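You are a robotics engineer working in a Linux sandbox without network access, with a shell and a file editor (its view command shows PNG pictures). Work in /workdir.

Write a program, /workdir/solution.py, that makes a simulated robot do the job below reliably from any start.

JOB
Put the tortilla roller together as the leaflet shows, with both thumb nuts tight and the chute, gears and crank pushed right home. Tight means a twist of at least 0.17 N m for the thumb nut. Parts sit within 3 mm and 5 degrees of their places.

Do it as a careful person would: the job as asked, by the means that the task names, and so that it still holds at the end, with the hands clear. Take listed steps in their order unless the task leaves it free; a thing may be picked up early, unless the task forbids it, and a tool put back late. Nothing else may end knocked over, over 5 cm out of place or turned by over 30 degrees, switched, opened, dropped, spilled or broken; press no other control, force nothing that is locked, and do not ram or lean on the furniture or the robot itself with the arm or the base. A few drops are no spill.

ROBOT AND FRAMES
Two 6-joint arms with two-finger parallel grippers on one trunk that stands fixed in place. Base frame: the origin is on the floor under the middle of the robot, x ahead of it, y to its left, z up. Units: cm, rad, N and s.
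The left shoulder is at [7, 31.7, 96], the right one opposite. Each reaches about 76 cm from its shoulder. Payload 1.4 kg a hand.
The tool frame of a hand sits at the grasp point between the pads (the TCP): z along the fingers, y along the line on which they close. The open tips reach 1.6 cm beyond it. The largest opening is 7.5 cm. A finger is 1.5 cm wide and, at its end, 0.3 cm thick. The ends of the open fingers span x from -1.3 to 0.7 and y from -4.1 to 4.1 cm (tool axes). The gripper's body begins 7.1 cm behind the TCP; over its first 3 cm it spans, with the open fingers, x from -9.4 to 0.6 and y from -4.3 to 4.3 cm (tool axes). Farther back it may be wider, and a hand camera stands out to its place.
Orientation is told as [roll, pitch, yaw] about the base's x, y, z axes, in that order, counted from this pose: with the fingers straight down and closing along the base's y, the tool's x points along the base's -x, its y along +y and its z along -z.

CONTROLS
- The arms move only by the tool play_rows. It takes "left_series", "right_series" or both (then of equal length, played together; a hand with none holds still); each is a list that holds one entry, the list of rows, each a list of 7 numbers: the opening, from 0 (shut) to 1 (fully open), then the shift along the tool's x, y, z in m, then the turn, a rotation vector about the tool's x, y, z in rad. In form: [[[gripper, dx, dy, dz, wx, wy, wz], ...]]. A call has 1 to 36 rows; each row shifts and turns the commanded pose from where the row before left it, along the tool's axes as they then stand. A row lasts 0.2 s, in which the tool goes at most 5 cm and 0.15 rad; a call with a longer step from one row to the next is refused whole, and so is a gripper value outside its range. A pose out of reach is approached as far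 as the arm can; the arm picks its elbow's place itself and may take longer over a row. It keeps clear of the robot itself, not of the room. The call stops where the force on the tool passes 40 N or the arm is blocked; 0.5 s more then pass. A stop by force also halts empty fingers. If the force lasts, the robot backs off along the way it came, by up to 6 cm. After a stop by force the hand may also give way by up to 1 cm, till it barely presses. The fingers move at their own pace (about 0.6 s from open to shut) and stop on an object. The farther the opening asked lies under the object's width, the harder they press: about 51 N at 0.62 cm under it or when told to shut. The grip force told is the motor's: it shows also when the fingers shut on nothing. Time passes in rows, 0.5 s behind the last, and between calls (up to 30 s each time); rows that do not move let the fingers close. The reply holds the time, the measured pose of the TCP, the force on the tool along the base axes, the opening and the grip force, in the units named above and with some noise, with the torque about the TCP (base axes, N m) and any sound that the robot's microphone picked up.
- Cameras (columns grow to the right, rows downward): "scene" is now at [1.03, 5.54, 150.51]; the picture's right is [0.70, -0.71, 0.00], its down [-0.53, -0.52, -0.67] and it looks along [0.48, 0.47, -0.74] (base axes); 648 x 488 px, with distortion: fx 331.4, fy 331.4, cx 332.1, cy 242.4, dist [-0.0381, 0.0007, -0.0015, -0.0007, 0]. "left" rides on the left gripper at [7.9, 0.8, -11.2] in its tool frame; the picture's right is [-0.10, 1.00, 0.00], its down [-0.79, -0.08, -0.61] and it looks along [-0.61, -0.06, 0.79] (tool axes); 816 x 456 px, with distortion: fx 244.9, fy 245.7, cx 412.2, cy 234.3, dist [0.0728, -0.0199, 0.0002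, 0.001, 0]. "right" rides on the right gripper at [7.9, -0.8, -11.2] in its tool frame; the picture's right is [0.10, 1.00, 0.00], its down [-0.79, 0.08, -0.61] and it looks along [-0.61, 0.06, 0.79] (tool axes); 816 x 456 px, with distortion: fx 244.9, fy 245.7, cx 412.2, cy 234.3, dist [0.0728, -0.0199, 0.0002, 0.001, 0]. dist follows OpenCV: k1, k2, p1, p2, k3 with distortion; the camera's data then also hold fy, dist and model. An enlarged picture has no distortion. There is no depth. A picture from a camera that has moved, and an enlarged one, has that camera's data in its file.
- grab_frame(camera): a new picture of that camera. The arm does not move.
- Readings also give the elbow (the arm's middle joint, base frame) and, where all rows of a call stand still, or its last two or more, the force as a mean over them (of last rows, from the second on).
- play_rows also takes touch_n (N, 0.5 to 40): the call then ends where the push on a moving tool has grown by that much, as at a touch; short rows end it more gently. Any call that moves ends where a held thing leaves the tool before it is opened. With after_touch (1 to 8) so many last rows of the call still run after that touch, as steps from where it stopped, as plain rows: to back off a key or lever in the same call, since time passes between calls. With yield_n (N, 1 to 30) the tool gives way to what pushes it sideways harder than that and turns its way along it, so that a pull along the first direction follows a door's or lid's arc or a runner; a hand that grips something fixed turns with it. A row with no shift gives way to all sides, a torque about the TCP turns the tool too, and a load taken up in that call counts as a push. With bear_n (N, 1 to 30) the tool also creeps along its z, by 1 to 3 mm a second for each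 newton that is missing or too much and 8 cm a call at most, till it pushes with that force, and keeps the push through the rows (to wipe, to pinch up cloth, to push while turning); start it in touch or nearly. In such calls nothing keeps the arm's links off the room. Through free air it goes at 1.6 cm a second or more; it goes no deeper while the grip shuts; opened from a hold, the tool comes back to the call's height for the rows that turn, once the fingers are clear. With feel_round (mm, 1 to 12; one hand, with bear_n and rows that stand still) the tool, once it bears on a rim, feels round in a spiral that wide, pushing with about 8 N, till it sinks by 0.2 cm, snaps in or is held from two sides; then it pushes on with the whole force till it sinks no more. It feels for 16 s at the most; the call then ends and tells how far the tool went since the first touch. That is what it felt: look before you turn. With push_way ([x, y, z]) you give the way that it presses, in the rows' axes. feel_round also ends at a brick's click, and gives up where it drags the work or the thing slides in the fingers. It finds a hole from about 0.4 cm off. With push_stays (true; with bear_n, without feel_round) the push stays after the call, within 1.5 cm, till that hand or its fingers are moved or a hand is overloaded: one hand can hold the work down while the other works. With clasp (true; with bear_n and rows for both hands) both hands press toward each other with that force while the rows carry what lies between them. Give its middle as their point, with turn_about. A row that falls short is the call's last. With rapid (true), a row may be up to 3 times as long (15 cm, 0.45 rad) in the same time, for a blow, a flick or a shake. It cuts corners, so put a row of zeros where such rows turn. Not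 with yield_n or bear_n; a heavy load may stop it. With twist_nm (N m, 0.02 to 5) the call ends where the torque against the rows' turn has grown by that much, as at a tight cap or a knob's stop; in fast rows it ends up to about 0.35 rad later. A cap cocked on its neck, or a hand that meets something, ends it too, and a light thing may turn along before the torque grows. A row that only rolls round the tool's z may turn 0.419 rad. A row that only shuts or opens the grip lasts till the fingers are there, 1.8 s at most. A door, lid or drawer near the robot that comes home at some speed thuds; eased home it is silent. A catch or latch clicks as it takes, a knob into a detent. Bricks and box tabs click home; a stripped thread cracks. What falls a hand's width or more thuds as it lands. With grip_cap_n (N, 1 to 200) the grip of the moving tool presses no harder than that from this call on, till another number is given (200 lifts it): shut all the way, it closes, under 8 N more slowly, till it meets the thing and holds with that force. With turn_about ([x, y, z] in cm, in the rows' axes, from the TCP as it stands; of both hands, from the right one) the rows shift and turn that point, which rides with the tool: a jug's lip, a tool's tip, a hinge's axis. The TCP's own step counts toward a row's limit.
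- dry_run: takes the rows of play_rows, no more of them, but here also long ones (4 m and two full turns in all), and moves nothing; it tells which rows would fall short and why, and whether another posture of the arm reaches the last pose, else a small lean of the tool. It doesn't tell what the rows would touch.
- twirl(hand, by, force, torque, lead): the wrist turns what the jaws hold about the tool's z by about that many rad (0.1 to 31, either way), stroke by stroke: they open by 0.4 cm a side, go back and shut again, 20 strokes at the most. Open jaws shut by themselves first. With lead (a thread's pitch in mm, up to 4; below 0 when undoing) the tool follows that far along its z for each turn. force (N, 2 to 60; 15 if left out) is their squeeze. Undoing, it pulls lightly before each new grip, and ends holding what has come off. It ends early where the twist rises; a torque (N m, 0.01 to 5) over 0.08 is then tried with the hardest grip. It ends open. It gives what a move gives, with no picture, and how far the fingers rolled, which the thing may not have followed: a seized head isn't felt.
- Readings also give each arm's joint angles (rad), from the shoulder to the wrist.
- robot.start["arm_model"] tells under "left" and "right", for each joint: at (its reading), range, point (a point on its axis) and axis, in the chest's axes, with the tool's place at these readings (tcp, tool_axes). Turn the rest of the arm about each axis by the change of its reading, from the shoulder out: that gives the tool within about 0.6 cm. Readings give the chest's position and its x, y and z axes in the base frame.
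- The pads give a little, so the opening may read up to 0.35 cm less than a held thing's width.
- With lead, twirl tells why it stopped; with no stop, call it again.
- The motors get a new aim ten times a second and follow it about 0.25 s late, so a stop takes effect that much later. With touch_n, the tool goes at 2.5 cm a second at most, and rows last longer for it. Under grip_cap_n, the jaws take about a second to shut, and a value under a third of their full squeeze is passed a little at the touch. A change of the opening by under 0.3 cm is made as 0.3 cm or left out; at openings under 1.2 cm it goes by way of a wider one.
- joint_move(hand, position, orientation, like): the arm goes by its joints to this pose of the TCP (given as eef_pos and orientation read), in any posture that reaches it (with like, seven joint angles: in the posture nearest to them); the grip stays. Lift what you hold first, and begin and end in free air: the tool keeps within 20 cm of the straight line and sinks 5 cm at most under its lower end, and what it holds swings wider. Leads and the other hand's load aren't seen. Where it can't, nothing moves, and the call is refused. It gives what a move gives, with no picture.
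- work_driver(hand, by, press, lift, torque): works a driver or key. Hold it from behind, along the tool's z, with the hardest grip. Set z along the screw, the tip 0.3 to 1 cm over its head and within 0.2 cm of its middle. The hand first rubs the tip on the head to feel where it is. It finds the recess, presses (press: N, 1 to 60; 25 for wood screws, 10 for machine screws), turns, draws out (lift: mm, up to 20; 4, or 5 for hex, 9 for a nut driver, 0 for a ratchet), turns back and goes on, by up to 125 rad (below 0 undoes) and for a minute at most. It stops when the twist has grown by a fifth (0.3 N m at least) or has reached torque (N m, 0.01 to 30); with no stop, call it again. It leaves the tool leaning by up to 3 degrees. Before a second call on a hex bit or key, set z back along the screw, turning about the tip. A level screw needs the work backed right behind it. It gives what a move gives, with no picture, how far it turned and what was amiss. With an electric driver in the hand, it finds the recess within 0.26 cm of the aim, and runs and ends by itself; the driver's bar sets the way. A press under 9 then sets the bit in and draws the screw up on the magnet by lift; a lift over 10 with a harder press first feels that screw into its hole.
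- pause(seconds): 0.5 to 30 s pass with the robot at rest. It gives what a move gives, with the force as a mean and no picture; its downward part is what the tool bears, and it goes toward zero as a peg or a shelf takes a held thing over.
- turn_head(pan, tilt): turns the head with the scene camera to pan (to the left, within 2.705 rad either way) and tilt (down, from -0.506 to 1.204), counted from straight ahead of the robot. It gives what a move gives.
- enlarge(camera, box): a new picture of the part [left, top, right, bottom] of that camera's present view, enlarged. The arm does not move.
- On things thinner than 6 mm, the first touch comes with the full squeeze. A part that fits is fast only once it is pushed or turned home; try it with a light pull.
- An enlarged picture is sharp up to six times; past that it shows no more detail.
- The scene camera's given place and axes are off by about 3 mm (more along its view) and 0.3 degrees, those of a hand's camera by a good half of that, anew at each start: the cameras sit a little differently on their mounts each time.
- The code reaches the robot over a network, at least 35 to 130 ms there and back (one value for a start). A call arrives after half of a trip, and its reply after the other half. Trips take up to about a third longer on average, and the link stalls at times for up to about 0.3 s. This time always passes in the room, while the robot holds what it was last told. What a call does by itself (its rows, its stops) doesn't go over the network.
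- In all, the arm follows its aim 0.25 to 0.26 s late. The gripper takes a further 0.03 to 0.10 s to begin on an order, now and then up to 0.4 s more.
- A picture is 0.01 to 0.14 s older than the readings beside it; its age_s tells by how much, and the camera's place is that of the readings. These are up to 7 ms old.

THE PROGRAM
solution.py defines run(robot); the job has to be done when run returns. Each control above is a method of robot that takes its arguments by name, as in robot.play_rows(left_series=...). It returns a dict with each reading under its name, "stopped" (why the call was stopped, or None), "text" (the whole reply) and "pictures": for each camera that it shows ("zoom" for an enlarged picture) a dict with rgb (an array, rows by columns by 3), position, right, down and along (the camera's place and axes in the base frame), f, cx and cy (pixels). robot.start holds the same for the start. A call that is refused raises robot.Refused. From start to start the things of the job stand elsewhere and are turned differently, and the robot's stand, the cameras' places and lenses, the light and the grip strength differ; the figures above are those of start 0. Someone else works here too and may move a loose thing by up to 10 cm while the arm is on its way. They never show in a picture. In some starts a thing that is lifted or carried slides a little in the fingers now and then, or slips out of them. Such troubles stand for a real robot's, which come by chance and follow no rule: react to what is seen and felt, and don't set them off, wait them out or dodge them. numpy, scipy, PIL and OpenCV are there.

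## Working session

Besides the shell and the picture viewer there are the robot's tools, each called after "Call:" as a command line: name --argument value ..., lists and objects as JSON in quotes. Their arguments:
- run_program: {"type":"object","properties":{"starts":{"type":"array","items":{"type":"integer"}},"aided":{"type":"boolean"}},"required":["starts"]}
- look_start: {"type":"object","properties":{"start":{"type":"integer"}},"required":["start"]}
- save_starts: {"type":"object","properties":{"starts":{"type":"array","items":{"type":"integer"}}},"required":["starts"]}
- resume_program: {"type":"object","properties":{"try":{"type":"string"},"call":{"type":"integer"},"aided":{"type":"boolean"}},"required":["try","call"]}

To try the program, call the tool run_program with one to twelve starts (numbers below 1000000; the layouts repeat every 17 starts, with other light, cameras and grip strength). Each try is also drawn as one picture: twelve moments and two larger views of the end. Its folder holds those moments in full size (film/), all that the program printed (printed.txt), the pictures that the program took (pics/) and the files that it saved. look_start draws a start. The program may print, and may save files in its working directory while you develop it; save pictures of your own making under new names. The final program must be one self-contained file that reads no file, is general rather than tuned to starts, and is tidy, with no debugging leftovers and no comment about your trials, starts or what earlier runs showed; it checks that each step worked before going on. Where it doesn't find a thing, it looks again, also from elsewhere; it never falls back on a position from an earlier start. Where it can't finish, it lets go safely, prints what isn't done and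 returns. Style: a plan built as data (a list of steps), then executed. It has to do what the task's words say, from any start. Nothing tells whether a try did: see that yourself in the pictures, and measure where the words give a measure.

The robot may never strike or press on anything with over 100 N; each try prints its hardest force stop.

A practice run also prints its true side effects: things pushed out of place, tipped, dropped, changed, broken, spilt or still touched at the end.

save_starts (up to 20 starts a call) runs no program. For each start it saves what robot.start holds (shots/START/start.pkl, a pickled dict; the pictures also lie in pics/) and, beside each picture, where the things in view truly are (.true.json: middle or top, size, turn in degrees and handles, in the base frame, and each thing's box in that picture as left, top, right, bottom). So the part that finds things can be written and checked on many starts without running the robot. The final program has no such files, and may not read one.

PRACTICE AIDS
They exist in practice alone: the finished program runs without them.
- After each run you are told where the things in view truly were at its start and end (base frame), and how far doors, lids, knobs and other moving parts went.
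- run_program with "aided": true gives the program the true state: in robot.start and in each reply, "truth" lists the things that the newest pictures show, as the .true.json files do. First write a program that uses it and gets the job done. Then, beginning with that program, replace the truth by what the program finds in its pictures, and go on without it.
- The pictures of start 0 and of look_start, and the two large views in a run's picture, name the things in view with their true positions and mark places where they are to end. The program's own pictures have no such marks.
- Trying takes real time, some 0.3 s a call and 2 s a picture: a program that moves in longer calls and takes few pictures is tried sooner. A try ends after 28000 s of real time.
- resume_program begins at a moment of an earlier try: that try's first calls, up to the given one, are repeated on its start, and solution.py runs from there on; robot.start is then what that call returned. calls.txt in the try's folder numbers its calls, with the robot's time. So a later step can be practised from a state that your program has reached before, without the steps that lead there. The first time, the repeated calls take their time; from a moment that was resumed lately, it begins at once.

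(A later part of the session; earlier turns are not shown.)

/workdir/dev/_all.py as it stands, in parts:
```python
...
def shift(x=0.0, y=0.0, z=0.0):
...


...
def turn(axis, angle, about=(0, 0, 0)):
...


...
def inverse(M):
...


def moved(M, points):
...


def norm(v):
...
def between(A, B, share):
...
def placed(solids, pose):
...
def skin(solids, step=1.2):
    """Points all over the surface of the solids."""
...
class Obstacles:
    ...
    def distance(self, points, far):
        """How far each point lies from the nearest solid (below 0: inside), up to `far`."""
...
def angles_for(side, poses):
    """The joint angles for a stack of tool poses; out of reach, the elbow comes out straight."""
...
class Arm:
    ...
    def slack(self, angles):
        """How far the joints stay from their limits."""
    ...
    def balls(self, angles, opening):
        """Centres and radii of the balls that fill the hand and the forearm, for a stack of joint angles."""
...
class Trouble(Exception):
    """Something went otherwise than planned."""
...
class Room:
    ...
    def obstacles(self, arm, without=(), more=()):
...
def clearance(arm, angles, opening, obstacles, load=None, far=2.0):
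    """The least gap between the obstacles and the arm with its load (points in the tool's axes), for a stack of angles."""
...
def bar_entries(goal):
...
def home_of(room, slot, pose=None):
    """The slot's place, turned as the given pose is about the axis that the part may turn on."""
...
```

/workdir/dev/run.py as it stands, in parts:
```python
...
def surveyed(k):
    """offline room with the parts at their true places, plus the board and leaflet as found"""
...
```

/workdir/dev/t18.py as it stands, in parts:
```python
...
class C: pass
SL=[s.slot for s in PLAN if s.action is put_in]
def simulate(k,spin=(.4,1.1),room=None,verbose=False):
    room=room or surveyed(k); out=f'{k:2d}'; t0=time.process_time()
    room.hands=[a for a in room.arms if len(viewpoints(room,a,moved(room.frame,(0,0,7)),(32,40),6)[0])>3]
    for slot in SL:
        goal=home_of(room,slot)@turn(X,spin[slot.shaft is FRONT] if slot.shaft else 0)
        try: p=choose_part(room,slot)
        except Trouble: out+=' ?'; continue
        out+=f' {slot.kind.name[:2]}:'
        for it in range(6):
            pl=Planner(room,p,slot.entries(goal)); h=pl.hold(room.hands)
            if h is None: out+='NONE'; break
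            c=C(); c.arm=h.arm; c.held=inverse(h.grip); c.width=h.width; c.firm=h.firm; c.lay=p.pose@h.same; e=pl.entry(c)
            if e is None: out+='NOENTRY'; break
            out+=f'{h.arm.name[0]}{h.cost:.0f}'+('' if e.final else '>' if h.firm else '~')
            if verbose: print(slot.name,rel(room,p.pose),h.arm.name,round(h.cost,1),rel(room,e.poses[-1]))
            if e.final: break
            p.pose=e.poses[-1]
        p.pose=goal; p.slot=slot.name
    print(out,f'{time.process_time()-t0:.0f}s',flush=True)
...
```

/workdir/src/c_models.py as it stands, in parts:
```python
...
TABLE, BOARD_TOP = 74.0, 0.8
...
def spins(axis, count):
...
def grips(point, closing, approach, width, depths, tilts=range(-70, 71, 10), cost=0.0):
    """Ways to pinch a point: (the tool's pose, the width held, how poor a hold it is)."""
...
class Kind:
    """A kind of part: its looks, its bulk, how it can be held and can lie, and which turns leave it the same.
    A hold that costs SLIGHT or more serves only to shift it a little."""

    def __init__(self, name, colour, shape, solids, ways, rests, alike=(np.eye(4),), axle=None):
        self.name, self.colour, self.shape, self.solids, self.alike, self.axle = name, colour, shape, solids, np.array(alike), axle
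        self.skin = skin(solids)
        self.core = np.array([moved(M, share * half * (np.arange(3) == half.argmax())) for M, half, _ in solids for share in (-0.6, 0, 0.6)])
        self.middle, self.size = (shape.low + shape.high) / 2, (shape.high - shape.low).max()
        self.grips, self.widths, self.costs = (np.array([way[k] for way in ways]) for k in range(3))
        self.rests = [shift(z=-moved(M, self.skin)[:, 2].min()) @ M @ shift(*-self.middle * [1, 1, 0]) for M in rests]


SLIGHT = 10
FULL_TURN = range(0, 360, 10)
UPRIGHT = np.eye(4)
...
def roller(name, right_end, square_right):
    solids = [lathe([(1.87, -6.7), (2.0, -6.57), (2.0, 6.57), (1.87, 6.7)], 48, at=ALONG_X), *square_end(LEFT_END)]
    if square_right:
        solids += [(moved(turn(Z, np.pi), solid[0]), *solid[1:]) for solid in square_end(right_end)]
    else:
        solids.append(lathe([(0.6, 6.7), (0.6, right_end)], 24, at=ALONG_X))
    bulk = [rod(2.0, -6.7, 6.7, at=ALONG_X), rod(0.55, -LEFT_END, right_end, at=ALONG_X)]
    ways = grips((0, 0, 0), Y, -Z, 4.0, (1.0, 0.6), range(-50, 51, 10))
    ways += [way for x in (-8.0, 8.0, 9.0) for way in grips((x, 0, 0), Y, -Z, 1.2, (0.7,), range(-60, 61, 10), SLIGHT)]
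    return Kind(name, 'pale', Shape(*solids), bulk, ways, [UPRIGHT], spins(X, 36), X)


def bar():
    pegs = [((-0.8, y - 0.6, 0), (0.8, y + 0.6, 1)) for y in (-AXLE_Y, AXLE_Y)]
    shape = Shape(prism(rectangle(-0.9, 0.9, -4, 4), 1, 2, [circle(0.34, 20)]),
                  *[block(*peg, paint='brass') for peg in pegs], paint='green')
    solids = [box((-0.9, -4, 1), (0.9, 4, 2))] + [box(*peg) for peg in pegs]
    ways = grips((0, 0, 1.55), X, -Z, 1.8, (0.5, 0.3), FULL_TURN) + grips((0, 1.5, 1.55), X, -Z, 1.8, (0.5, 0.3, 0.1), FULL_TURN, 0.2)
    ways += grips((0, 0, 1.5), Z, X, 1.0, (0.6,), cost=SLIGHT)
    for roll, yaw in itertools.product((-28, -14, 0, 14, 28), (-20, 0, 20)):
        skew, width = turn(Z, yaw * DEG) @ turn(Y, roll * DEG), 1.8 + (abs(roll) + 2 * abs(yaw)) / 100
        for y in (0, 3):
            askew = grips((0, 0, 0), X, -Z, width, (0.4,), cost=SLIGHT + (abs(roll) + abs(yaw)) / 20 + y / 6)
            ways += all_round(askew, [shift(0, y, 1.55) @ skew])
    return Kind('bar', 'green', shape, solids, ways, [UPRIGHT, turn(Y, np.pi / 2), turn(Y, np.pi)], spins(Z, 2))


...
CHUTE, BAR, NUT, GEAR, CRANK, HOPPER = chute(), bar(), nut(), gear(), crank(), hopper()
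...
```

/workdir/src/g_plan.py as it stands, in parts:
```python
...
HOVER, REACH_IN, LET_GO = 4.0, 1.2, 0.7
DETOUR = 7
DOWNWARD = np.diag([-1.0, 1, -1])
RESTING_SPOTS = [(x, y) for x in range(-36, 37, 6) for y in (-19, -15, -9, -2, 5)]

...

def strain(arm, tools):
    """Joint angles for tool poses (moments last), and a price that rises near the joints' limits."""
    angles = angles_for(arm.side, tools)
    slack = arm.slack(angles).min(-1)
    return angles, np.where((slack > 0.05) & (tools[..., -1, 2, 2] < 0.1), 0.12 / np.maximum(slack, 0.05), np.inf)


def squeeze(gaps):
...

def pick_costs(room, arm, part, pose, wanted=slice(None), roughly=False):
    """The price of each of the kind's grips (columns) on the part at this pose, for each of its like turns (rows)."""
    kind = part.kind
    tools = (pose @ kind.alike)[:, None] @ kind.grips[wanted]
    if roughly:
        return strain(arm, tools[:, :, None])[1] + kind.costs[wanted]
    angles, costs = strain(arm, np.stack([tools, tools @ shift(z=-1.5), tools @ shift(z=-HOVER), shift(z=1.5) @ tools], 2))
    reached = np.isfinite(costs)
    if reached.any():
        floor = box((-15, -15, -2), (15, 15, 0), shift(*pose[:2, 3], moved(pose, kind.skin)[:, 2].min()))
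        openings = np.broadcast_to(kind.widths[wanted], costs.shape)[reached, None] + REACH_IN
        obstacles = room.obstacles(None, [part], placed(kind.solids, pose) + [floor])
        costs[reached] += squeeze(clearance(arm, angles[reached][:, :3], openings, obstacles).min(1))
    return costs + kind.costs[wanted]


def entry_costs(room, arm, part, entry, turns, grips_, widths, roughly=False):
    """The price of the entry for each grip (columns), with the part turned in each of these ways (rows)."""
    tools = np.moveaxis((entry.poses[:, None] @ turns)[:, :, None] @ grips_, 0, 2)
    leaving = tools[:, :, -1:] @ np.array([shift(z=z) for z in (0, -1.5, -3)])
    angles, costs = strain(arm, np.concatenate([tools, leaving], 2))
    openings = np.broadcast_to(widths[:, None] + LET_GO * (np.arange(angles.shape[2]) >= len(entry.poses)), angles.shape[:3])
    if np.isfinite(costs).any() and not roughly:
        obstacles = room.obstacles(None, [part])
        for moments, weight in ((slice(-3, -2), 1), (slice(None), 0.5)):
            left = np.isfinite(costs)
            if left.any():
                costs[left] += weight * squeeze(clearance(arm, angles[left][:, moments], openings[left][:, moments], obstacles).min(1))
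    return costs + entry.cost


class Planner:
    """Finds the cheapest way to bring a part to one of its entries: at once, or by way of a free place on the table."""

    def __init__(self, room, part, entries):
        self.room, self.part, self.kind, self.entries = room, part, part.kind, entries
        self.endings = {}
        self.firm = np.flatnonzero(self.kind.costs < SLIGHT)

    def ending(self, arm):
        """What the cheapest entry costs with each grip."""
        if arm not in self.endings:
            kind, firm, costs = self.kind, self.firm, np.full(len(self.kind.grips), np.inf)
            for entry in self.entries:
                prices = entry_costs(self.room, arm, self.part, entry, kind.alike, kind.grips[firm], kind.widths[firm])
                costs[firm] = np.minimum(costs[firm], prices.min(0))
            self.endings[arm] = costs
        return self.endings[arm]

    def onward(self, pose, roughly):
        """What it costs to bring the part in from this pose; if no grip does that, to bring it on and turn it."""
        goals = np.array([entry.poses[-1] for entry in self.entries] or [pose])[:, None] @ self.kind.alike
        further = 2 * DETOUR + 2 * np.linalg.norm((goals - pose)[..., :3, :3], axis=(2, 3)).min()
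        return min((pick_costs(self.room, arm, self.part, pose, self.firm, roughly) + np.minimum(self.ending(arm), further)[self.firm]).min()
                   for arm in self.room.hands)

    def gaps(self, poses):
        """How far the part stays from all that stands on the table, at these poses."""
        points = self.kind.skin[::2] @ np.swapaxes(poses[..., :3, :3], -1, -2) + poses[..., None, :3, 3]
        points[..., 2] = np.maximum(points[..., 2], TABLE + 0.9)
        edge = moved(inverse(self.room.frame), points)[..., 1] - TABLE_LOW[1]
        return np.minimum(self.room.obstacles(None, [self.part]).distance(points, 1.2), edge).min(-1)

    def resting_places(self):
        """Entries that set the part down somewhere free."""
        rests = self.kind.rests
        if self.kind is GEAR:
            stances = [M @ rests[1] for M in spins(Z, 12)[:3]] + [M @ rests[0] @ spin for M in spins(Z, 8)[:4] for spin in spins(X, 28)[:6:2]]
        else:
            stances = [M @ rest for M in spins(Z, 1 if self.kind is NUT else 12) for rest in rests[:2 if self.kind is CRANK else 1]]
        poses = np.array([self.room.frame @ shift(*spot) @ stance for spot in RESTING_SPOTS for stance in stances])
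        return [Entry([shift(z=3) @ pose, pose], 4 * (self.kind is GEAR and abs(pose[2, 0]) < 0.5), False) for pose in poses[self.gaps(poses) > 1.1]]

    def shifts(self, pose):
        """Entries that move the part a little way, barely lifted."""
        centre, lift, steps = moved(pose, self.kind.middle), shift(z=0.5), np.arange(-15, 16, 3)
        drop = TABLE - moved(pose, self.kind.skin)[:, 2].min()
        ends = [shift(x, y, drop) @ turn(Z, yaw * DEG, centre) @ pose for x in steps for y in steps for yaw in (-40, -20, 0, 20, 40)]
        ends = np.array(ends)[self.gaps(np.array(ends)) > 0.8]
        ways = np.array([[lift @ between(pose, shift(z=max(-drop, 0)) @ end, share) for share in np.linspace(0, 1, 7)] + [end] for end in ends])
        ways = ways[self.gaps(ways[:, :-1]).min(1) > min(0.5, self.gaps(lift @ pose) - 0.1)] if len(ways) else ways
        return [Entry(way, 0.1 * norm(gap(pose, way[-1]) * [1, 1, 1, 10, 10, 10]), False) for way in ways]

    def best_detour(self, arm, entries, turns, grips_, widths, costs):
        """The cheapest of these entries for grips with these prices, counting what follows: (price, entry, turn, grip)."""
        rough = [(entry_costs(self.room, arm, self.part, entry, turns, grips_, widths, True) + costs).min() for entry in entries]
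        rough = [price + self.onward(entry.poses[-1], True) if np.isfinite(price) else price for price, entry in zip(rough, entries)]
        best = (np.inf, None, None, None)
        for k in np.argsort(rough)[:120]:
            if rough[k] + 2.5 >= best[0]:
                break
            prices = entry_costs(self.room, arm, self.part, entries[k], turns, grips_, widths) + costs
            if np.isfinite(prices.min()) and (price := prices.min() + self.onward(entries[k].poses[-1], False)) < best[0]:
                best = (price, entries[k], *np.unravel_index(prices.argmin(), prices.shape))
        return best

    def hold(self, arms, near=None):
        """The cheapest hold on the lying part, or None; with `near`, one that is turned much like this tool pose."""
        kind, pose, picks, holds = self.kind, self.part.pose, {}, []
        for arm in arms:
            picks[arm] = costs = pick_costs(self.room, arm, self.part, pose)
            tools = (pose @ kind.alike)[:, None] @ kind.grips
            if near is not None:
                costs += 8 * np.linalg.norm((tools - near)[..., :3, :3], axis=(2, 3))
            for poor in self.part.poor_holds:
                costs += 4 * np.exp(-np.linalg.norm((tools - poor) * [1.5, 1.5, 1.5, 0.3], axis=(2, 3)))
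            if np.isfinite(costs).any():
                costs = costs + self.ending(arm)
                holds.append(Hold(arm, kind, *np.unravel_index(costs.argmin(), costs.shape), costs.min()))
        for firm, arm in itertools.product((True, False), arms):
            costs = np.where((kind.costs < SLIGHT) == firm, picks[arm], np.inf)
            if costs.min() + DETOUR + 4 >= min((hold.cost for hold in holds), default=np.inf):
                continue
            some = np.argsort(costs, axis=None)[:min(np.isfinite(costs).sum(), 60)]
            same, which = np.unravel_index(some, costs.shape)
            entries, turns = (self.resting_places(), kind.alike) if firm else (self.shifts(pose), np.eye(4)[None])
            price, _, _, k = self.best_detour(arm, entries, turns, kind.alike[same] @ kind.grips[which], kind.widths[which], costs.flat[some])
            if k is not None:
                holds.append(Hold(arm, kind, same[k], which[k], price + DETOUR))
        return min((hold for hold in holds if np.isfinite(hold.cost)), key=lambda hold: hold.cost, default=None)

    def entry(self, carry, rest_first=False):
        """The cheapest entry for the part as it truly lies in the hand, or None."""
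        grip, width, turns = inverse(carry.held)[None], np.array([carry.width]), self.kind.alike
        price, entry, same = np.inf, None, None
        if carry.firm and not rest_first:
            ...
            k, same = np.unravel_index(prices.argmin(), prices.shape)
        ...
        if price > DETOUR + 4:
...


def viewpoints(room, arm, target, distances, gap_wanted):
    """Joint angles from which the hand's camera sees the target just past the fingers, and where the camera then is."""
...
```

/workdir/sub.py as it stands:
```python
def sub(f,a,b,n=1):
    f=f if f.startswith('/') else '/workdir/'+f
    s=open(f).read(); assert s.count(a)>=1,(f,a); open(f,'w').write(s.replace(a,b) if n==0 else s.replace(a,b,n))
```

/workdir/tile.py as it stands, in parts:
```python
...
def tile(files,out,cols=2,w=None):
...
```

```bash
cd /workdir/dev; export OMP_NUM_THREADS=1; cat > t35.py <<'E'
from t18 import *
def upto(room,slot_last):
    for slot in SL[:SL.index(slot_last)]:
        if slot.kind is BAR: continue
        p=[p for p in room.parts if p.kind is slot.kind and p.slot is None][0]; p.pose=home_of(room,slot); p.slot=slot.name
rng=np.random.default_rng(0)
for k,stage in ((1,BASE),(1,LEFT_WALL),(14,LEFT_WALL)):
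    room=surveyed(k); upto(room,stage); Fi=inverse(room.frame)
    p=max((p for p in room.parts if p.kind is BAR),key=lambda p:moved(Fi,p.centre)[1]); ob=room.obstacles(None,[p])
    for a in room.arms:
      for y in (-3.5,0,3.5):
       for op in (0,2.5):
        pt=moved(p.pose,(0,y,1.9))
        R=Rotation.random(60000,random_state=1).as_matrix(); R=R[R[:,2,2]<0.1]
        for it in range(4):
            T=np.tile(np.eye(4),(len(R),1,1)); T[:,:3,:3]=R; T[:,:3,3]=pt-R@np.array([0,0,1.5])
            q=angles_for(a.side,T); sl=a.slack(q); ok=sl>0.02; T,q,sl=T[ok],q[ok],sl[ok]
            if not len(T): break
            c=clearance(a,q,op,ob,far=3.); b=np.argsort(-c)[:10]
            R=np.concatenate([T[b,:3,:3]]+[Rotation.from_rotvec(rng.normal(size=(200,3))*0.06/(it+1)).as_matrix()@T[i,:3,:3] for i in b])
        if len(T):
            L=Fi@T[b[0]]; cc,r=a.balls(q[b[0]],op); d=ob.distance(cc,9.)-r
            print(k,stage.name,a.name,moved(Fi,pt).round(0),op,'clear',c[b[0]].round(1),'ball',d.argmin(),'z',L[:3,2].round(2),'y',L[:3,1].round(2),'x',L[:3,0].round(2),q[b[0]].round(2))
E
python t35.py
```

```text
1 base left [-2. 13.  2.] 0 clear 0.5 ball 105 z [ 0.86  0.4  -0.31] y [-0.42  0.22 -0.88] x [ 0.29 -0.89 -0.36] [-0.05  1.63  0.46  0.09  1.   -0.65]
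1 base left [-2. 13.  2.] 2.5 clear 0.5 ball 98 z [ 0.86  0.4  -0.31] y [-0.43  0.23 -0.88] x [ 0.28 -0.89 -0.37] [-0.05  1.63  0.46  0.1   1.   -0.64]
1 base left [ 1. 14.  2.] 0 clear 0.6 ball 107 z [ 0.22  0.58 -0.78] y [-0.71 -0.46 -0.54] x [ 0.67 -0.67 -0.31] [-0.28  1.43  0.48  0.57  0.05 -0.99]
1 base left [ 1. 14.  2.] 2.5 clear 0.6 ball 107 z [ 0.22  0.58 -0.79] y [-0.71 -0.46 -0.54] x [ 0.67 -0.68 -0.31] [-0.28  1.43  0.47  0.57  0.05 -0.98]
1 base left [ 4. 15.  2.] 0 clear 0.5 ball 90 z [ 0.69  0.43 -0.58] y [-0.3   0.9   0.31] x [-0.66  0.04 -0.75] [-0.29  1.48  0.46  0.39  0.57  0.87]
1 base left [ 4. 15.  2.] 2.5 clear 0.5 ball 90 z [ 0.69  0.43 -0.58] y [-0.3   0.9   0.31] x [-0.66  0.05 -0.75] [-0.29  1.48  0.47  0.38  0.57  0.87]
1 base right [-2. 13.  2.] 0 clear -1.1 ball 107 z [-0.53  0.58 -0.62] y [ 0.47 -0.41 -0.78] x [0.71 0.7  0.05] [ 0.61  1.55  0.46  0.23 -0.1  -1.71]
1 base right [-2. 13.  2.] 2.5 clear -0.9 ball 94 z [-0.48  0.63 -0.61] y [ 0.68 -0.17 -0.72] x [0.56 0.75 0.35] [ 0.63  1.49  0.65  0.08 -0.02 -2.03]
1 base right [ 1. 14.  2.] 0 clear -0.7 ball 94 z [-0.27  0.72 -0.64] y [ 0.74 -0.27 -0.62] x [0.62 0.64 0.46] [ 0.64  1.57  0.47  0.24  0.21 -2.03]
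1 base right [ 1. 14.  2.] 2.5 clear -0.8 ball 57 z [-0.29  0.71 -0.64] y [ 0.71 -0.29 -0.64] x [0.65 0.64 0.42] [ 0.63  1.56  0.47  0.25  0.19 -1.98]
1 base right [ 4. 15.  2.] 0 clear -1.2 ball 94 z [-0.17  0.69 -0.71] y [-0.01  0.71  0.7 ] x [-0.98 -0.13  0.12] [0.46 1.51 0.47 0.39 0.15 1.89]
1 base right [ 4. 15.  2.] 2.5 clear -1.2 ball 76 z [-0.2   0.69 -0.69] y [0.06 0.71 0.7 ] x [-0.98 -0.09  0.19] [0.46 1.46 0.6  0.29 0.13 1.96]
1 left wall left [-2. 13.  2.] 0 clear 0.5 ball 105 z [ 0.86  0.4  -0.31] y [-0.42  0.22 -0.88] x [ 0.28 -0.89 -0.36] [-0.05  1.63  0.47  0.09  1.   -0.65]
1 left wall left [-2. 13.  2.] 2.5 clear 0.6 ball 98 z [ 0.86  0.4  -0.31] y [-0.42  0.23 -0.88] x [ 0.28 -0.89 -0.36] [-0.05  1.63  0.46  0.09  1.   -0.64]
1 left wall left [ 1. 14.  2.] 0 clear 0.3 ball 102 z [ 0.71  0.39 -0.58] y [-0.46  0.89  0.04] x [-0.53 -0.24 -0.81] [-0.22  1.47  0.46  0.46  0.66  0.63]
1 left wall left [ 1. 14.  2.] 2.5 clear 0.3 ball 102 z [ 0.71  0.39 -0.58] y [-0.45  0.89  0.05] x [-0.54 -0.23 -0.81] [-0.22  1.47  0.46  0.46  0.65  0.64]
1 left wall left [ 4. 15.  2.] 0 clear 0.5 ball 98 z [ 0.7   0.42 -0.57] y [-0.29  0.9   0.31] x [-0.65  0.05 -0.76] [-0.29  1.49  0.46  0.38  0.59  0.87]
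1 left wall left [ 4. 15.  2.] 2.5 clear 0.5 ball 90 z [ 0.71  0.42 -0.56] y [-0.28  0.91  0.31] x [-0.64  0.07 -0.76] [-0.28  1.49  0.46  0.38  0.61  0.88]
1 left wall right [-2. 13.  2.] 0 clear -1.8 ball 102 z [-0.72  0.66 -0.23] y [-0.17  0.16  0.97] x [-0.67 -0.74  0.  ] [ 0.43  1.74  0.47 -0.38 -0.39  1.47]
1 left wall right [-2. 13.  2.] 2.5 clear -1.8 ball 98 z [-0.72  0.65 -0.23] y [-0.17  0.15  0.97] x [-0.67 -0.74 -0.01] [ 0.43  1.74  0.46 -0.38 -0.4   1.47]
1 left wall right [ 1. 14.  2.] 0 clear -1.6 ball 105 z [-0.55  0.8  -0.25] y [-0.05  0.27  0.96] x [-0.84 -0.54  0.11] [ 0.43  1.54  0.89 -0.61 -0.16  1.64]
1 left wall right [ 1. 14.  2.] 2.5 clear -1.6 ball 105 z [-0.55  0.61 -0.57] y [-0.02  0.67  0.74] x [-0.84 -0.42  0.35] [ 0.41  1.56  0.53  0.11 -0.26  1.83]
1 left wall right [ 4. 15.  2.] 0 clear 0.0 ball 76 z [-0.93  0.24 -0.26] y [ 0.24 -0.12 -0.96] x [ 0.26  0.96 -0.05] [ 0.31  1.66  0.55 -0.17 -0.95 -1.9 ]
1 left wall right [ 4. 15.  2.] 2.5 clear -0.1 ball 67 z [-0.95  0.23 -0.23] y [ 0.14 -0.35 -0.92] x [ 0.29  0.91 -0.3 ] [ 0.31  1.69  0.47 -0.15 -0.98 -1.62]
14 left wall left [ 5. 10.  2.] 0 clear -0.9 ball 98 z [ 0.85  0.14 -0.51] y [-0.04  0.98  0.21] x [-0.53  0.16 -0.84] [-0.23  1.42  0.58  0.57  0.92  1.13]
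14 left wall left [ 5. 10.  2.] 2.5 clear -0.9 ball 100 z [ 0.5   0.36 -0.79] y [-0.54 -0.58 -0.61] x [ 0.68 -0.73  0.1 ] [-0.25  1.46  0.46  0.69  0.41 -1.14]
14 left wall left [ 8. 11.  2.] 0 clear -0.7 ball 102 z [ 0.38  0.45 -0.81] y [-0.34 -0.75 -0.57] x [ 0.86 -0.49  0.13] [-0.33  1.46  0.46  0.63  0.22 -1.48]
14 left wall left [ 8. 11.  2.] 2.5 clear -0.7 ball 85 z [ 0.36  0.46 -0.82] y [-0.36 -0.74 -0.57] x [ 0.86 -0.49  0.1 ] [-0.33  1.45  0.46  0.64  0.19 -1.47]
14 left wall left [11. 13.  2.] 0 clear -0.5 ball 108 z [-0.06  0.82 -0.57] y [0.68 0.45 0.58] x [-0.73  0.35  0.58] [-0.67  1.6   0.46  0.26 -0.58  1.88]
14 left wall left [11. 13.  2.] 2.5 clear -0.5 ball 98 z [-0.06  0.82 -0.57] y [0.68 0.45 0.58] x [-0.73  0.35  0.58] [-0.68  1.6   0.46  0.26 -0.58  1.88]
14 left wall right [ 5. 10.  2.] 0 clear 0.5 ball 54 z [-0.9   0.34 -0.28] y [-0.28  0.06  0.96] x [-0.34 -0.94 -0.04] [ 0.28  1.69  0.46 -0.12 -0.87  1.17]
14 left wall right [ 5. 10.  2.] 2.5 clear -0.2 ball 16 z [-0.84  0.35 -0.42] y [-0.49 -0.14  0.86] x [-0.25 -0.92 -0.29] [ 0.31  1.59  0.47  0.12 -0.76  0.8 ]
14 left wall right [ 8. 11.  2.] 0 clear 1.8 ball 14 z [-0.54  0.37 -0.76] y [-0.05  0.88  0.47] x [-0.84 -0.29  0.45] [ 0.31  1.5   0.47  0.57 -0.4   1.82]
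14 left wall right [ 8. 11.  2.] 2.5 clear 1.2 ball 2 z [-0.73  0.42 -0.54] y [-0.68 -0.48  0.55] x [ 0.03 -0.77 -0.64] [ 0.31  1.5   0.48  0.31 -0.6   0.26]
14 left wall right [11. 13.  2.] 0 clear 2.0 ball 0 z [-0.7   0.46 -0.54] y [-0.45  0.3   0.84] x [-0.55 -0.84  0.  ] [ 0.22  1.57  0.46  0.27 -0.62  1.09]
14 left wall right [11. 13.  2.] 2.5 clear 1.8 ball 2 z [-0.5   0.52 -0.69] y [-0.72 -0.69  0.  ] x [ 0.48 -0.5  -0.72] [ 0.36  1.44  0.46  0.47 -0.28 -0.28]
```

```bash
cd /workdir && python - <<'E'
import re
s=open('src/g_plan.py').read()
a=s.index("RESTING_SPOTS ="); b=s.index("def strain(")
s=s[:a]+'''RESTING_SPOTS = [(x, y) for x in range(-39, 40, 3) for y in range(-20, 8, 3)]


class Entry:
    """A way to put a part in or down: its poses from where it hovers to where it is let go, and its price."""

    def __init__(self, poses, cost=0.0, final=True):
        self.poses, self.cost, self.final = np.array(poses), cost, final


# An arm's grip on a part, told for the turn `same` that leaves the part as it is. A hold that is too skewed to
# carry the part comes with the poses through which to drag it.
Hold = collections.namedtuple('Hold', 'cost arm same grip width drag', defaults=[None])


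'''+s[b:]
a=s.index("def pick_costs("); b=s.index("def entry_costs(")
s=s[:a]+'''def approach(tools):
    return np.stack([tools, tools @ shift(z=-1.5), tools @ shift(z=-HOVER), shift(z=1.5) @ tools], -3)


def pick_gaps(room, arm, part, pose, angles, widths):
    """How closely the hand passes all things on these approaches to the part at this pose."""
    floor = box((-15, -15, -2), (15, 15, 0), shift(*pose[:2, 3], moved(pose, part.kind.skin)[:, 2].min()))
    obstacles = room.obstacles(None, [part], placed(part.kind.solids, pose) + [floor])
    return clearance(arm, angles[:, :3], widths[:, None] + REACH_IN, obstacles).min(1) if len(angles) else np.zeros(0)


def pick_costs(room, arm, part, pose, roughly=False):
    """The price of each of the kind's grips (columns) on the part at this pose, for each of its like turns (rows)."""
    kind = part.kind
    tools = (pose @ kind.alike)[:, None] @ kind.grips
    angles, costs = strain(arm, tools[:, :, None] if roughly else approach(tools))
    if not roughly:
        reached = np.isfinite(costs)
        costs[reached] += squeeze(pick_gaps(room, arm, part, pose, angles[reached], np.broadcast_to(kind.widths, costs.shape)[reached]))
    return costs + kind.costs


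'''+s[b:]
a=s.index("class Planner:"); b=s.index("def viewpoints(")
s=s[:a]+'''class Planner:
    """Finds the cheapest way to bring a part to one of its entries: at once, or by way of a free place on the table."""

    def __init__(self, room, part, entries):
        self.room, self.part, self.kind, self.entries = room, part, part.kind, entries
        self.endings = {}

    def ending(self, arm):
        """What the cheapest entry costs with each grip."""
        if arm not in self.endings:
            kind, costs = self.kind, np.full(len(self.kind.grips), np.inf)
            for entry in self.entries:
                costs = np.minimum(costs, entry_costs(self.room, arm, self.part, entry, kind.alike, kind.grips, kind.widths).min(0))
            self.endings[arm] = costs
        return self.endings[arm]

    def onward(self, pose, roughly):
        """What it costs to bring the part in from this pose; failing that, to lift and turn it; failing that, to drag it on."""
        goals = np.array([entry.poses[-1] for entry in self.entries] or [pose])[:, None] @ self.kind.alike
        further = 2 * DETOUR + 2 * np.linalg.norm((goals - pose)[..., :3, :3], axis=(2, 3)).min()
        lifted = min((pick_costs(self.room, arm, self.part, pose, roughly) + np.minimum(self.ending(arm), further)).min()
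                     for arm in self.room.hands)
        return min(lifted, 5 * DETOUR + 0.5 * min(norm(pose[:2, 3] - (6, 30 * arm.side)) for arm in self.room.hands))

    def gaps(self, poses):
        """How far the part stays from all that stands on the table, at these poses."""
        points = self.kind.skin[::2] @ np.swapaxes(poses[..., :3, :3], -1, -2) + poses[..., None, :3, 3]
        points[..., 2] = np.maximum(points[..., 2], TABLE + 0.9)
        return self.room.obstacles(None, [self.part]).distance(points, 2.0).min(-1)

    def resting_places(self):
        """Entries that set the part down somewhere free; a gear that is set on its teeth might roll, and costs more."""
        rests = self.kind.rests
        if self.kind is GEAR:
            stances = [M @ rests[1] for M in spins(Z, 12)[:3]] + [M @ rests[0] @ spin for M in spins(Z, 8)[:4] for spin in spins(X, 28)[:6:2]]
        else:
            stances = [M @ rest for M in spins(Z, 1 if self.kind is NUT else 12) for rest in rests[:2 if self.kind is CRANK else 1]]
        poses = np.array([self.room.frame @ shift(*spot) @ stance for spot in RESTING_SPOTS for stance in stances])
        gaps = self.gaps(poses)
        prices = 2 / np.maximum(gaps, 0.1) - 1 + 4 * ((self.kind is GEAR) & (np.abs(poses[:, 2, 0]) < 0.5))
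        some = np.random.default_rng(0).permutation(np.flatnonzero(gaps > 0.7))[:700]
        return [Entry([shift(z=3) @ poses[k], poses[k]], prices[k], False) for k in some]

    def drags(self):
        """Entries that move the part a little way, barely lifted."""
        pose, lift, steps = self.part.pose, shift(z=0.4), np.arange(-12, 13, 2)
        drop = TABLE - moved(pose, self.kind.skin)[:, 2].min()
        ends = np.array([shift(x, y, drop) @ turn(Z, yaw * DEG, self.part.centre) @ pose for x in steps for y in steps for yaw in range(-30, 31, 15)])
        ends = ends[(self.gaps(ends) > 0.7) & ((inverse(self.room.frame) @ ends)[:, 1, 3] > -20)]
        ways = np.array([[lift @ between(pose, shift(z=max(-drop, 0)) @ end, share) for share in np.linspace(0, 1, 7)] + [end] for end in ends])
        ways = ways[self.gaps(ways[:, :-1]).min(1) > min(0.5, self.gaps(lift @ pose) - 0.1)] if len(ways) else ways
        return [Entry(way, 0.1 * norm(gap(pose, way[-1]) * [1, 1, 1, 10, 10, 10]), False) for way in ways]

    def best_detour(self, arm, entries, turns, grips_, widths, costs):
        """The cheapest of these entries for grips with these prices, counting what follows: (price, entry, turn, grip)."""
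        rough = [(entry_costs(self.room, arm, self.part, entry, turns, grips_, widths, True) + costs).min() for entry in entries]
        rough = [price + self.onward(entry.poses[-1], True) if np.isfinite(price) else price for price, entry in zip(rough, entries)]
        best = (np.inf, None, None, None)
        for k in np.argsort(rough)[:400]:
            if rough[k] + 2.5 >= best[0]:
                break
            prices = entry_costs(self.room, arm, self.part, entries[k], turns, grips_, widths) + costs
            if np.isfinite(prices.min()) and (price := prices.min() + self.onward(entries[k].poses[-1], False)) < best[0]:
                best = (price, entries[k], *np.unravel_index(prices.argmin(), prices.shape))
        return best

    def dislike(self, tools, near):
        """A price for tool poses that are turned otherwise than `near`, or are like holds that have failed."""
        prices = 0 if near is None else 8 * np.linalg.norm((tools - near)[..., :3, :3], axis=(-2, -1))
        return prices + sum(4 * np.exp(-np.linalg.norm((tools - poor) * [1.5, 1.5, 1.5, 0.3], axis=(-2, -1))) for poor in self.part.poor_holds)

    def skewed_grips(self, arm, near):
        """Searches round the usual grips for pinches that fit where those don't: their tool poses, widths and prices."""
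        kind, chance, tip = self.kind, np.random.default_rng(0), 1.1
        seeds = ((self.part.pose @ kind.alike)[:, None] @ kind.grips).reshape(-1, 4, 4)
        which, skews = chance.integers(len(seeds), size=30000), chance.normal(size=(30000, 3)) * 0.35
        for spread in (0.15, 0.1, 0.05, 0.03, 0.02):
            usual, tools = seeds[which], seeds[which]
            tools[:, :3, :3] = Rotation.from_rotvec(skews).as_matrix() @ usual[:, :3, :3]
            tools[:, :3, 3] += tip * (usual - tools)[:, :3, 2]
            skew = np.arccos(np.clip((usual[:, :3, 1] * tools[:, :3, 1]).sum(1), 0.5, 1))
            widths = (kind.widths[which % len(kind.grips)] + tip * np.sin(skew)) / np.cos(skew)
            angles, prices = strain(arm, approach(tools))
            prices += 4 * skew ** 2 + 12 * (tools - usual)[:, 2, 1] ** 2 + self.dislike(tools, near)
            prices[(skew > 0.85) | (widths + REACH_IN > WIDEST)] = np.inf
            reached = np.isfinite(prices)
            gaps = pick_gaps(self.room, arm, self.part, self.part.pose, angles[reached], widths[reached])
            prices[reached] += np.where(gaps > 0.04, 2 * squeeze(gaps), 100 - 20 * gaps)
            best = np.argsort(prices)[:40]
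            skews = np.repeat(skews[best], 60, axis=0) + chance.normal(size=(2400, 3)) * spread
            which = np.repeat(which[best], 60)
        best = best[prices[best] < 100]
        return tools[best], widths[best], prices[best]

    def hold(self, arms, near=None):
        """The cheapest hold on the lying part, or None; with `near`, one that is turned much like this tool pose."""
        kind, pose, picks, holds = self.kind, self.part.pose, {}, []
        if not any(np.isfinite(self.ending(arm)).any() for arm in self.room.hands):
            raise Trouble(f'no hand can put the {kind.name} in its place')
        for arm in arms:
            picks[arm] = pick_costs(self.room, arm, self.part, pose) + self.dislike((pose @ kind.alike)[:, None] @ kind.grips, near)
            costs = picks[arm] + self.ending(arm)
            same, which = np.unravel_index(costs.argmin(), costs.shape)
            holds.append(Hold(costs.min(), arm, kind.alike[same], kind.grips[which], kind.widths[which]))
        for arm, costs in picks.items():
            if costs.min() + DETOUR + 4 < min(hold.cost for hold in holds):
                some = np.argsort(costs, axis=None)[:min(np.isfinite(costs).sum(), 60)]
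                same, which = np.unravel_index(some, costs.shape)
                price, _, _, k = self.best_detour(arm, self.resting_places(), kind.alike, kind.alike[same] @ kind.grips[which],
                                                  kind.widths[which], costs.flat[some])
                if k is not None:
                    holds.append(Hold(price + DETOUR, arm, kind.alike[same[k]], kind.grips[which[k]], kind.widths[which[k]]))
        for arm in arms if np.isinf(min(hold.cost for hold in holds)) else ():
            tools, widths, costs = self.skewed_grips(arm, near)
            if len(tools):
                price, entry, _, k = self.best_detour(arm, self.drags(), np.eye(4)[None], inverse(pose) @ tools, widths, costs)
                if k is not None:
                    holds.append(Hold(price + DETOUR, arm, np.eye(4), inverse(pose) @ tools[k], widths[k], entry.poses))
        return min((hold for hold in holds if np.isfinite(hold.cost)), key=lambda hold: hold.cost, default=None)

    def entry(self, carry, rest_first=False):
        """The cheapest entry for the part as it truly lies in the hand, or None."""
        grip, width, turns = inverse(carry.held)[None], np.array([carry.width]), self.kind.alike
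        price, entry, same = np.inf, None, None
        if not rest_first:
            prices = np.array([entry_costs(self.room, carry.arm, self.part, one, turns, grip, width)[:, 0] for one in self.entries])
            k, same = np.unravel_index(prices.argmin(), prices.shape)
            price, entry = prices.min(), self.entries[k]
        if price > DETOUR + 4:
            detour = self.best_detour(carry.arm, self.resting_places(), turns, grip, width, 0)
            if detour[0] + DETOUR < price:
                price, entry, same = detour[:3]
        return Entry(entry.poses @ turns[same], entry.cost, entry.final) if np.isfinite(price) else None


'''+s[b:]
open('src/g_plan.py','w').write(s)
from sub import sub
sub('src/c_models.py','''which turns leave it the same.
    A hold that costs SLIGHT or more serves only to shift it a little."""''','which turns leave it the same."""')
sub('src/c_models.py',"SLIGHT = 10\n","")
sub('src/c_models.py',"for x in (-8.0, 8.0, 9.0) for way in grips((x, 0, 0), Y, -Z, 1.2, (0.7,), range(-60, 61, 10), SLIGHT)]","for x in (-7.9, 7.9) for way in grips((x, 0, 0), Y, -Z, 1.2, (0.9,), range(-40, 41, 10), 10)]")
s=open('src/c_models.py').read()
a=s.index("    ways += grips((0, 0, 1.5), Z, X"); b=s.index("    return Kind('bar'")
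s=s[:a]+"    ways += grips((0, 3, 1.55), X, -Z, 1.8, (0.5,), FULL_TURN, 2)\n"+s[b:]
open('src/c_models.py','w').write(s)
sub('dev/t18.py',"""            c=C(); c.arm=h.arm; c.held=inverse(h.grip); c.width=h.width; c.firm=h.firm; c.lay=p.pose@h.same; e=pl.entry(c)
""","""            c=C(); c.arm=h.arm; c.held=inverse(h.grip); c.width=h.width; e=pl.entry(c) if h.drag is None else Entry(h.drag,0,False)
""")
sub('dev/t18.py',"'>' if h.firm else","'>' if h.drag is None else")
sub('dev/t18.py',"round(h.cost,1),","round(h.cost,1),round(h.width,1),(inverse(room.frame)@p.pose@h.same@h.grip)[:3,1:].T.round(2).tolist(),")
E
cd dev; export OMP_NUM_THREADS=1 OPENBLAS_NUM_THREADS=1; (python t18.py 0 1 2 3 4 5 6 7 8 > /tmp/a.txt 2>&1 &  python t18.py 9 10 11 12 13 14 15 16 >/tmp/b.txt 2>&1; wait); cat /tmp/a.txt /tmp/b.txt
```

```text
 0 ch:l11>l2 pl:l2 fo:l5 ba:l2 ba:l2 nu:l1 nu:l1 ge:l2 ge:l6 cr:l6 ho:l1 8s
 1 ch:r1 pl:l2 fo:l4 ba:l2 ba:NONE nu:l1 nu:l1 ge:l2 ge:l2 cr:r6 ho:r1 7s
 2 ch:r11>l2 pl:l2 fo:l4 ba:l2 ba:r2 nu:l1 nu:r1 ge:l2 ge:l4 cr:r6 ho:r1 7s
 3 ch:r2 pl:l2 fo:l4 ba:l2 ba:r2 nu:l1 nu:r1 ge:l2 ge:l2 cr:r6 ho:r1 6s
 4 ch:r1 pl:l2 fo:l4 ba:l2 ba:l2 nu:l1 nu:r1 ge:l2 ge:l7 cr:r6 ho:r1 5s
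 5 ch:r1 pl:l4 fo:l4 ba:l2 ba:l3 nu:l1 nu:l1 ge:l3 ge:l2 cr:r6 ho:r1 5s
 6 ch:r11>l2 pl:l21>r2 fo:l4 ba:l2 ba:r2 nu:l1 nu:r1 ge:l2 ge:l2 cr:r6 ho:r1 11s
 7 ch:r1 pl:l21>r2 fo:l4 ba:l2 ba:r2 nu:l1 nu:r1 ge:l2 ge:l2 cr:r6 ho:r1 9s
 8 ch:r11>l2 pl:l20>l1 fo:l4 ba:l2 ba:l3 nu:l1 nu:r1 ge:l2 ge:l2 cr:r6 ho:r1 12s
 9 ch:r12>l2 pl:l2 fo:l4 ba:l2 ba:r3 nu:l1 nu:r1 ge:l2 ge:l2 cr:r6 ho:r1 8s
10 ch:r2 pl:l3 fo:l4 ba:l2 ba:l2 nu:l1 nu:r1 ge:l2 ge:l2 cr:r6 ho:r1 6s
11 ch:r11>l2 pl:l2 fo:l4 ba:l2 ba:r2 nu:l1 nu:r1 ge:l2 ge:l2 cr:r6 ho:r1 8s
12 ch:r31>l12>r2 pl:l2 fo:l4 ba:l2 ba:l12~l3 nu:l1 nu:l1 ge:l3 ge:l2 cr:r6 ho:r1 12s
13 ch:r2 pl:l18~l3 fo:l4 ba:l2 ba:r11~r2 nu:l1 nu:r1 ge:l2 ge:l2 cr:r6 ho:r1 14s
14 ch:r1 pl:l21>l1 fo:l4 ba:l2 ba:r83~r15~r3 nu:l1 nu:r1 ge:l3 ge:l2 cr:r6 ho:r1 13s
15 ch:r11>l2 pl:l2 fo:l4 ba:l2 ba:l13~l3 nu:l1 nu:r1 ge:l2 ge:l2 cr:r6 ho:r1 14s
16 ch:r1 pl:l2 fo:l4 ba:l2 ba:r11>l3 nu:l1 nu:l1 ge:l2 ge:l2 cr:r6 ho:r1 7s
```

```bash
cd /workdir/dev; export OMP_NUM_THREADS=1; python t18.py 14 | grep wall; python t18.py 13 | grep 'rear \|wall'; cat > t36.py <<'E'
from t18 import *
import inspect,lib
def upto(room,slot_last):
    for slot in SL[:SL.index(slot_last)]:
        if slot.kind is BAR: continue
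        p=[p for p in room.parts if p.kind is slot.kind and p.slot is None][0]; p.pose=home_of(room,slot); p.slot=slot.name
src=open('/workdir/src/g_plan.py').read().replace("best = best[prices[best] < 100]","pass")
exec(src,vars(lib))
for stage in (BASE,LEFT_WALL):
    room=surveyed(1); upto(room,stage); Fi=inverse(room.frame); room.hands=room.arms; a=room.arms[0]
    p=max((p for p in room.parts if p.kind is BAR),key=lambda p:moved(Fi,p.centre)[1])
    pl=lib.Planner(room,p,bar_entries(home_of(room,RIGHT_WALL))); T,w,c=pl.skewed_grips(a,None)
    for i in (0,20):
        L=Fi@T[i]; print(c[i],w[i],L[:3,3],L[:3,:3].T.round(2).tolist())
        q=angles_for(1,approach(T[i])); print(a.slack(q))
        ob=room.obstacles(None,[p]); 
        for qq in q[:3]:
            cc,r=a.balls(qq,w[i]+1.2); d=ob.distance(cc,9.)-r; j=np.argsort(d)[:3]; print('   ',[(HAND[k,:4].round(1).tolist() if k<len(HAND) else k,d[k].round(2),moved(Fi,cc[k]).round(1).tolist()) for k in j])
E
python t36.py
```

```text
left wall [ 14.74 -15.97  -0.03] [   0.     0.1 -121.6] left 1.9 1.8 [[0.52, 0.85, 0.0], [0.29, -0.18, -0.94], [14.34, -15.72, 2.68]] [-7.8  0.  10.2] [0. 0. 0.]
right wall [ 7.6  11.46  0.12] [ -1.7   1.1 -61.6] right 82.8 3.2 [[-0.1, -0.93, -0.35], [-0.77, 0.3, -0.56], [9.88, 11.91, 2.37]] [19.59 13.56  0.11] [ -1.7   1.1 -61.6]
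right wall [19.59 13.56  0.11] [ -1.7   1.1 -61.6] right 15.2 2.8 [[-0.83, 0.52, 0.22], [0.3, 0.73, -0.62], [20.49, 13.42, 2.3]] [23.65  7.57  0.1 ] [ -1.9   0.6 -31.6]
right wall [23.65  7.57  0.1 ] [ -1.9   0.6 -31.6] right 3.3 1.8 [[-0.85, 0.52, 0.0], [0.32, 0.53, -0.79], [24.0, 8.15, 2.76]] [ 7.8 -0.  10.2] [0. 0. 0.]
rear [-18.31  16.58   2.06] [ 0.1  0.1 -8.4] left 17.8 2.7 [[-0.03, -0.8, -0.6], [0.08, 0.59, -0.8], [-10.15, 15.04, 2.87]] [-18.27  12.58   2.05] [ 0.1  0.1 -8.4]
rear [-18.27  12.58   2.05] [ 0.1  0.1 -8.4] left 2.7 4.0 [[0.13, 0.86, 0.5], [0.07, 0.5, -0.86], [-18.49, 12.13, 2.87]] [0.  2.1 9.5] [40.  0. -0.]
left wall [ -6.4  -13.15  -0.03] [  0.1   0.2 -94.4] left 1.9 1.8 [[0.08, 1.0, 0.0], [0.5, -0.04, -0.87], [-7.06, -13.1, 2.59]] [-7.8 -0.  10.2] [ -0.   0. 180.]
right wall [12.18 -1.75 -0.02] [ 0.1  0.1 -8.4] right 11.4 2.3 [[-0.98, -0.12, 0.17], [-0.2, 0.73, -0.66], [12.16, -4.24, 2.54]] [16.18 -1.71 -0.02] [ 0.1  0.1 -8.4]
right wall [16.18 -1.71 -0.02] [ 0.1  0.1 -8.4] right 1.9 1.8 [[-0.99, 0.15, 0.0], [0.07, 0.5, -0.86], [16.09, -2.37, 2.59]] [ 7.8  0.  10.2] [0. 0. 0.]
rear square [-29.65  -8.49   2.81] [0.1 0.1 0.6] left 2.5 4.0 [[-0.01, 0.99, 0.13], [-0.5, 0.11, -0.86], [-28.61, -8.63, 3.9]] [-9.45  2.1   9.5 ] [  0.  -35.8 176.4]
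117.19162783072102 2.044050177952463 [ 1.439 13.971  2.062] [[-0.58, -0.08, -0.81], [-0.38, 0.91, 0.18], [0.72, 0.41, -0.56]]
[0.074 0.253 0.442 0.083]
    [([8.5, 0.0, -12.2, 2.8], np.float64(-0.44), [-12.3, 8.2, 2.1]), ([-4.4, 0.0, -15.0, 3.5], np.float64(-0.18), [-6.7, 8.2, 14.1]), (np.int64(112), np.float64(-0.09), [-7.9, 7.5, 15.0])]
    [([-4.4, 0.0, -12.0, 3.5], np.float64(-0.22), [-5.7, 8.8, 13.2]), ([-3.1, -3.2, -8.3, 1.6], np.float64(-0.05), [-2.6, 7.3, 9.5]), ([0.0, 0.0, -12.6, 1.6], np.float64(0.04), [-8.7, 8.2, 10.0])]
    [([-3.1, -3.2, -8.3, 1.6], np.float64(-0.75), [-4.4, 6.3, 10.9]), ([-0.6, -3.2, -8.3, 1.6], np.float64(-0.72), [-5.8, 6.1, 8.9]), ([-0.6, -1.1, -8.3, 1.6], np.float64(-0.44), [-6.6, 8.0, 9.3])]
118.5301993616316 2.0486737969182425 [ 1.188 13.874  2.356] [[-0.56, -0.09, -0.82], [-0.39, 0.9, 0.18], [0.73, 0.42, -0.54]]
[0.2   0.341 0.511 0.207]
    [([8.5, 0.0, -12.2, 2.8], np.float64(-0.52), [-12.5, 8.0, 2.0]), ([-4.4, 0.0, -15.0, 3.5], np.float64(-0.27), [-7.2, 7.9, 14.1]), (np.int64(112), np.float64(-0.13), [-8.4, 7.2, 15.0])]
    [([-4.4, 0.0, -12.0, 3.5], np.float64(-0.49), [-6.1, 8.5, 13.3]), ([-3.1, -3.2, -8.3, 1.6], np.float64(-0.28), [-2.9, 7.1, 9.6]), ([0.0, 0.0, -12.6, 1.6], np.float64(-0.14), [-9.1, 7.9, 10.0])]
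    [([-0.6, -3.2, -8.3, 1.6], np.float64(-0.87), [-6.1, 5.8, 8.9]), ([-3.1, -3.2, -8.3, 1.6], np.float64(-0.82), [-4.7, 6.0, 11.0]), ([-0.6, -1.1, -8.3, 1.6], np.float64(-0.67), [-7.0, 7.7, 9.3])]
117.20974399254635 2.0539677986918043 [ 1.323 13.934  2.212] [[-0.58, -0.07, -0.81], [-0.37, 0.91, 0.19], [0.72, 0.41, -0.56]]
[0.113 0.277 0.458 0.12 ]
    [([8.5, 0.0, -12.2, 2.8], np.float64(-0.37), [-12.5, 8.3, 2.1]), ([-4.4, 0.0, -15.0, 3.5], np.float64(-0.16), [-6.9, 8.1, 14.2]), (np.int64(112), np.float64(-0.04), [-8.1, 7.4, 15.1])]
    [([-4.4, 0.0, -12.0, 3.5], np.float64(-0.29), [-5.8, 8.7, 13.3]), ([-3.1, -3.2, -8.3, 1.6], np.float64(-0.14), [-2.8, 7.2, 9.6]), ([-0.6, -3.2, -8.3, 1.6], np.float64(-0.1), [-4.2, 7.1, 7.5])]
    [([-0.6, -3.2, -8.3, 1.6], np.float64(-0.78), [-6.0, 6.0, 8.9]), ([-3.1, -3.2, -8.3, 1.6], np.float64(-0.76), [-4.6, 6.2, 11.0]), ([-0.6, -1.1, -8.3, 1.6], np.float64(-0.47), [-6.8, 7.9, 9.3])]
118.38519910841895 2.0589860578683012 [ 1.222 13.887  2.4  ] [[-0.57, -0.07, -0.82], [-0.39, 0.9, 0.19], [0.73, 0.42, -0.54]]
[0.21  0.349 0.517 0.217]
    [([8.5, 0.0, -12.2, 2.8], np.float64(-0.51), [-12.5, 8.1, 2.0]), ([-4.4, 0.0, -15.0, 3.5], np.float64(-0.29), [-7.2, 7.9, 14.1]), (np.int64(112), np.float64(-0.15), [-8.4, 7.2, 15.0])]
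    [([-4.4, 0.0, -12.0, 3.5], np.float64(-0.51), [-6.1, 8.5, 13.3]), ([-3.1, -3.2, -8.3, 1.6], np.float64(-0.3), [-2.9, 7.1, 9.6]), ([-0.6, -3.2, -8.3, 1.6], np.float64(-0.18), [-4.3, 6.9, 7.6])]
    [([-0.6, -3.2, -8.3, 1.6], np.float64(-0.86), [-6.2, 5.8, 8.9]), ([-3.1, -3.2, -8.3, 1.6], np.float64(-0.85), [-4.7, 6.0, 11.0]), ([-0.6, -1.1, -8.3, 1.6], np.float64(-0.67), [-7.0, 7.7, 9.3])]
```

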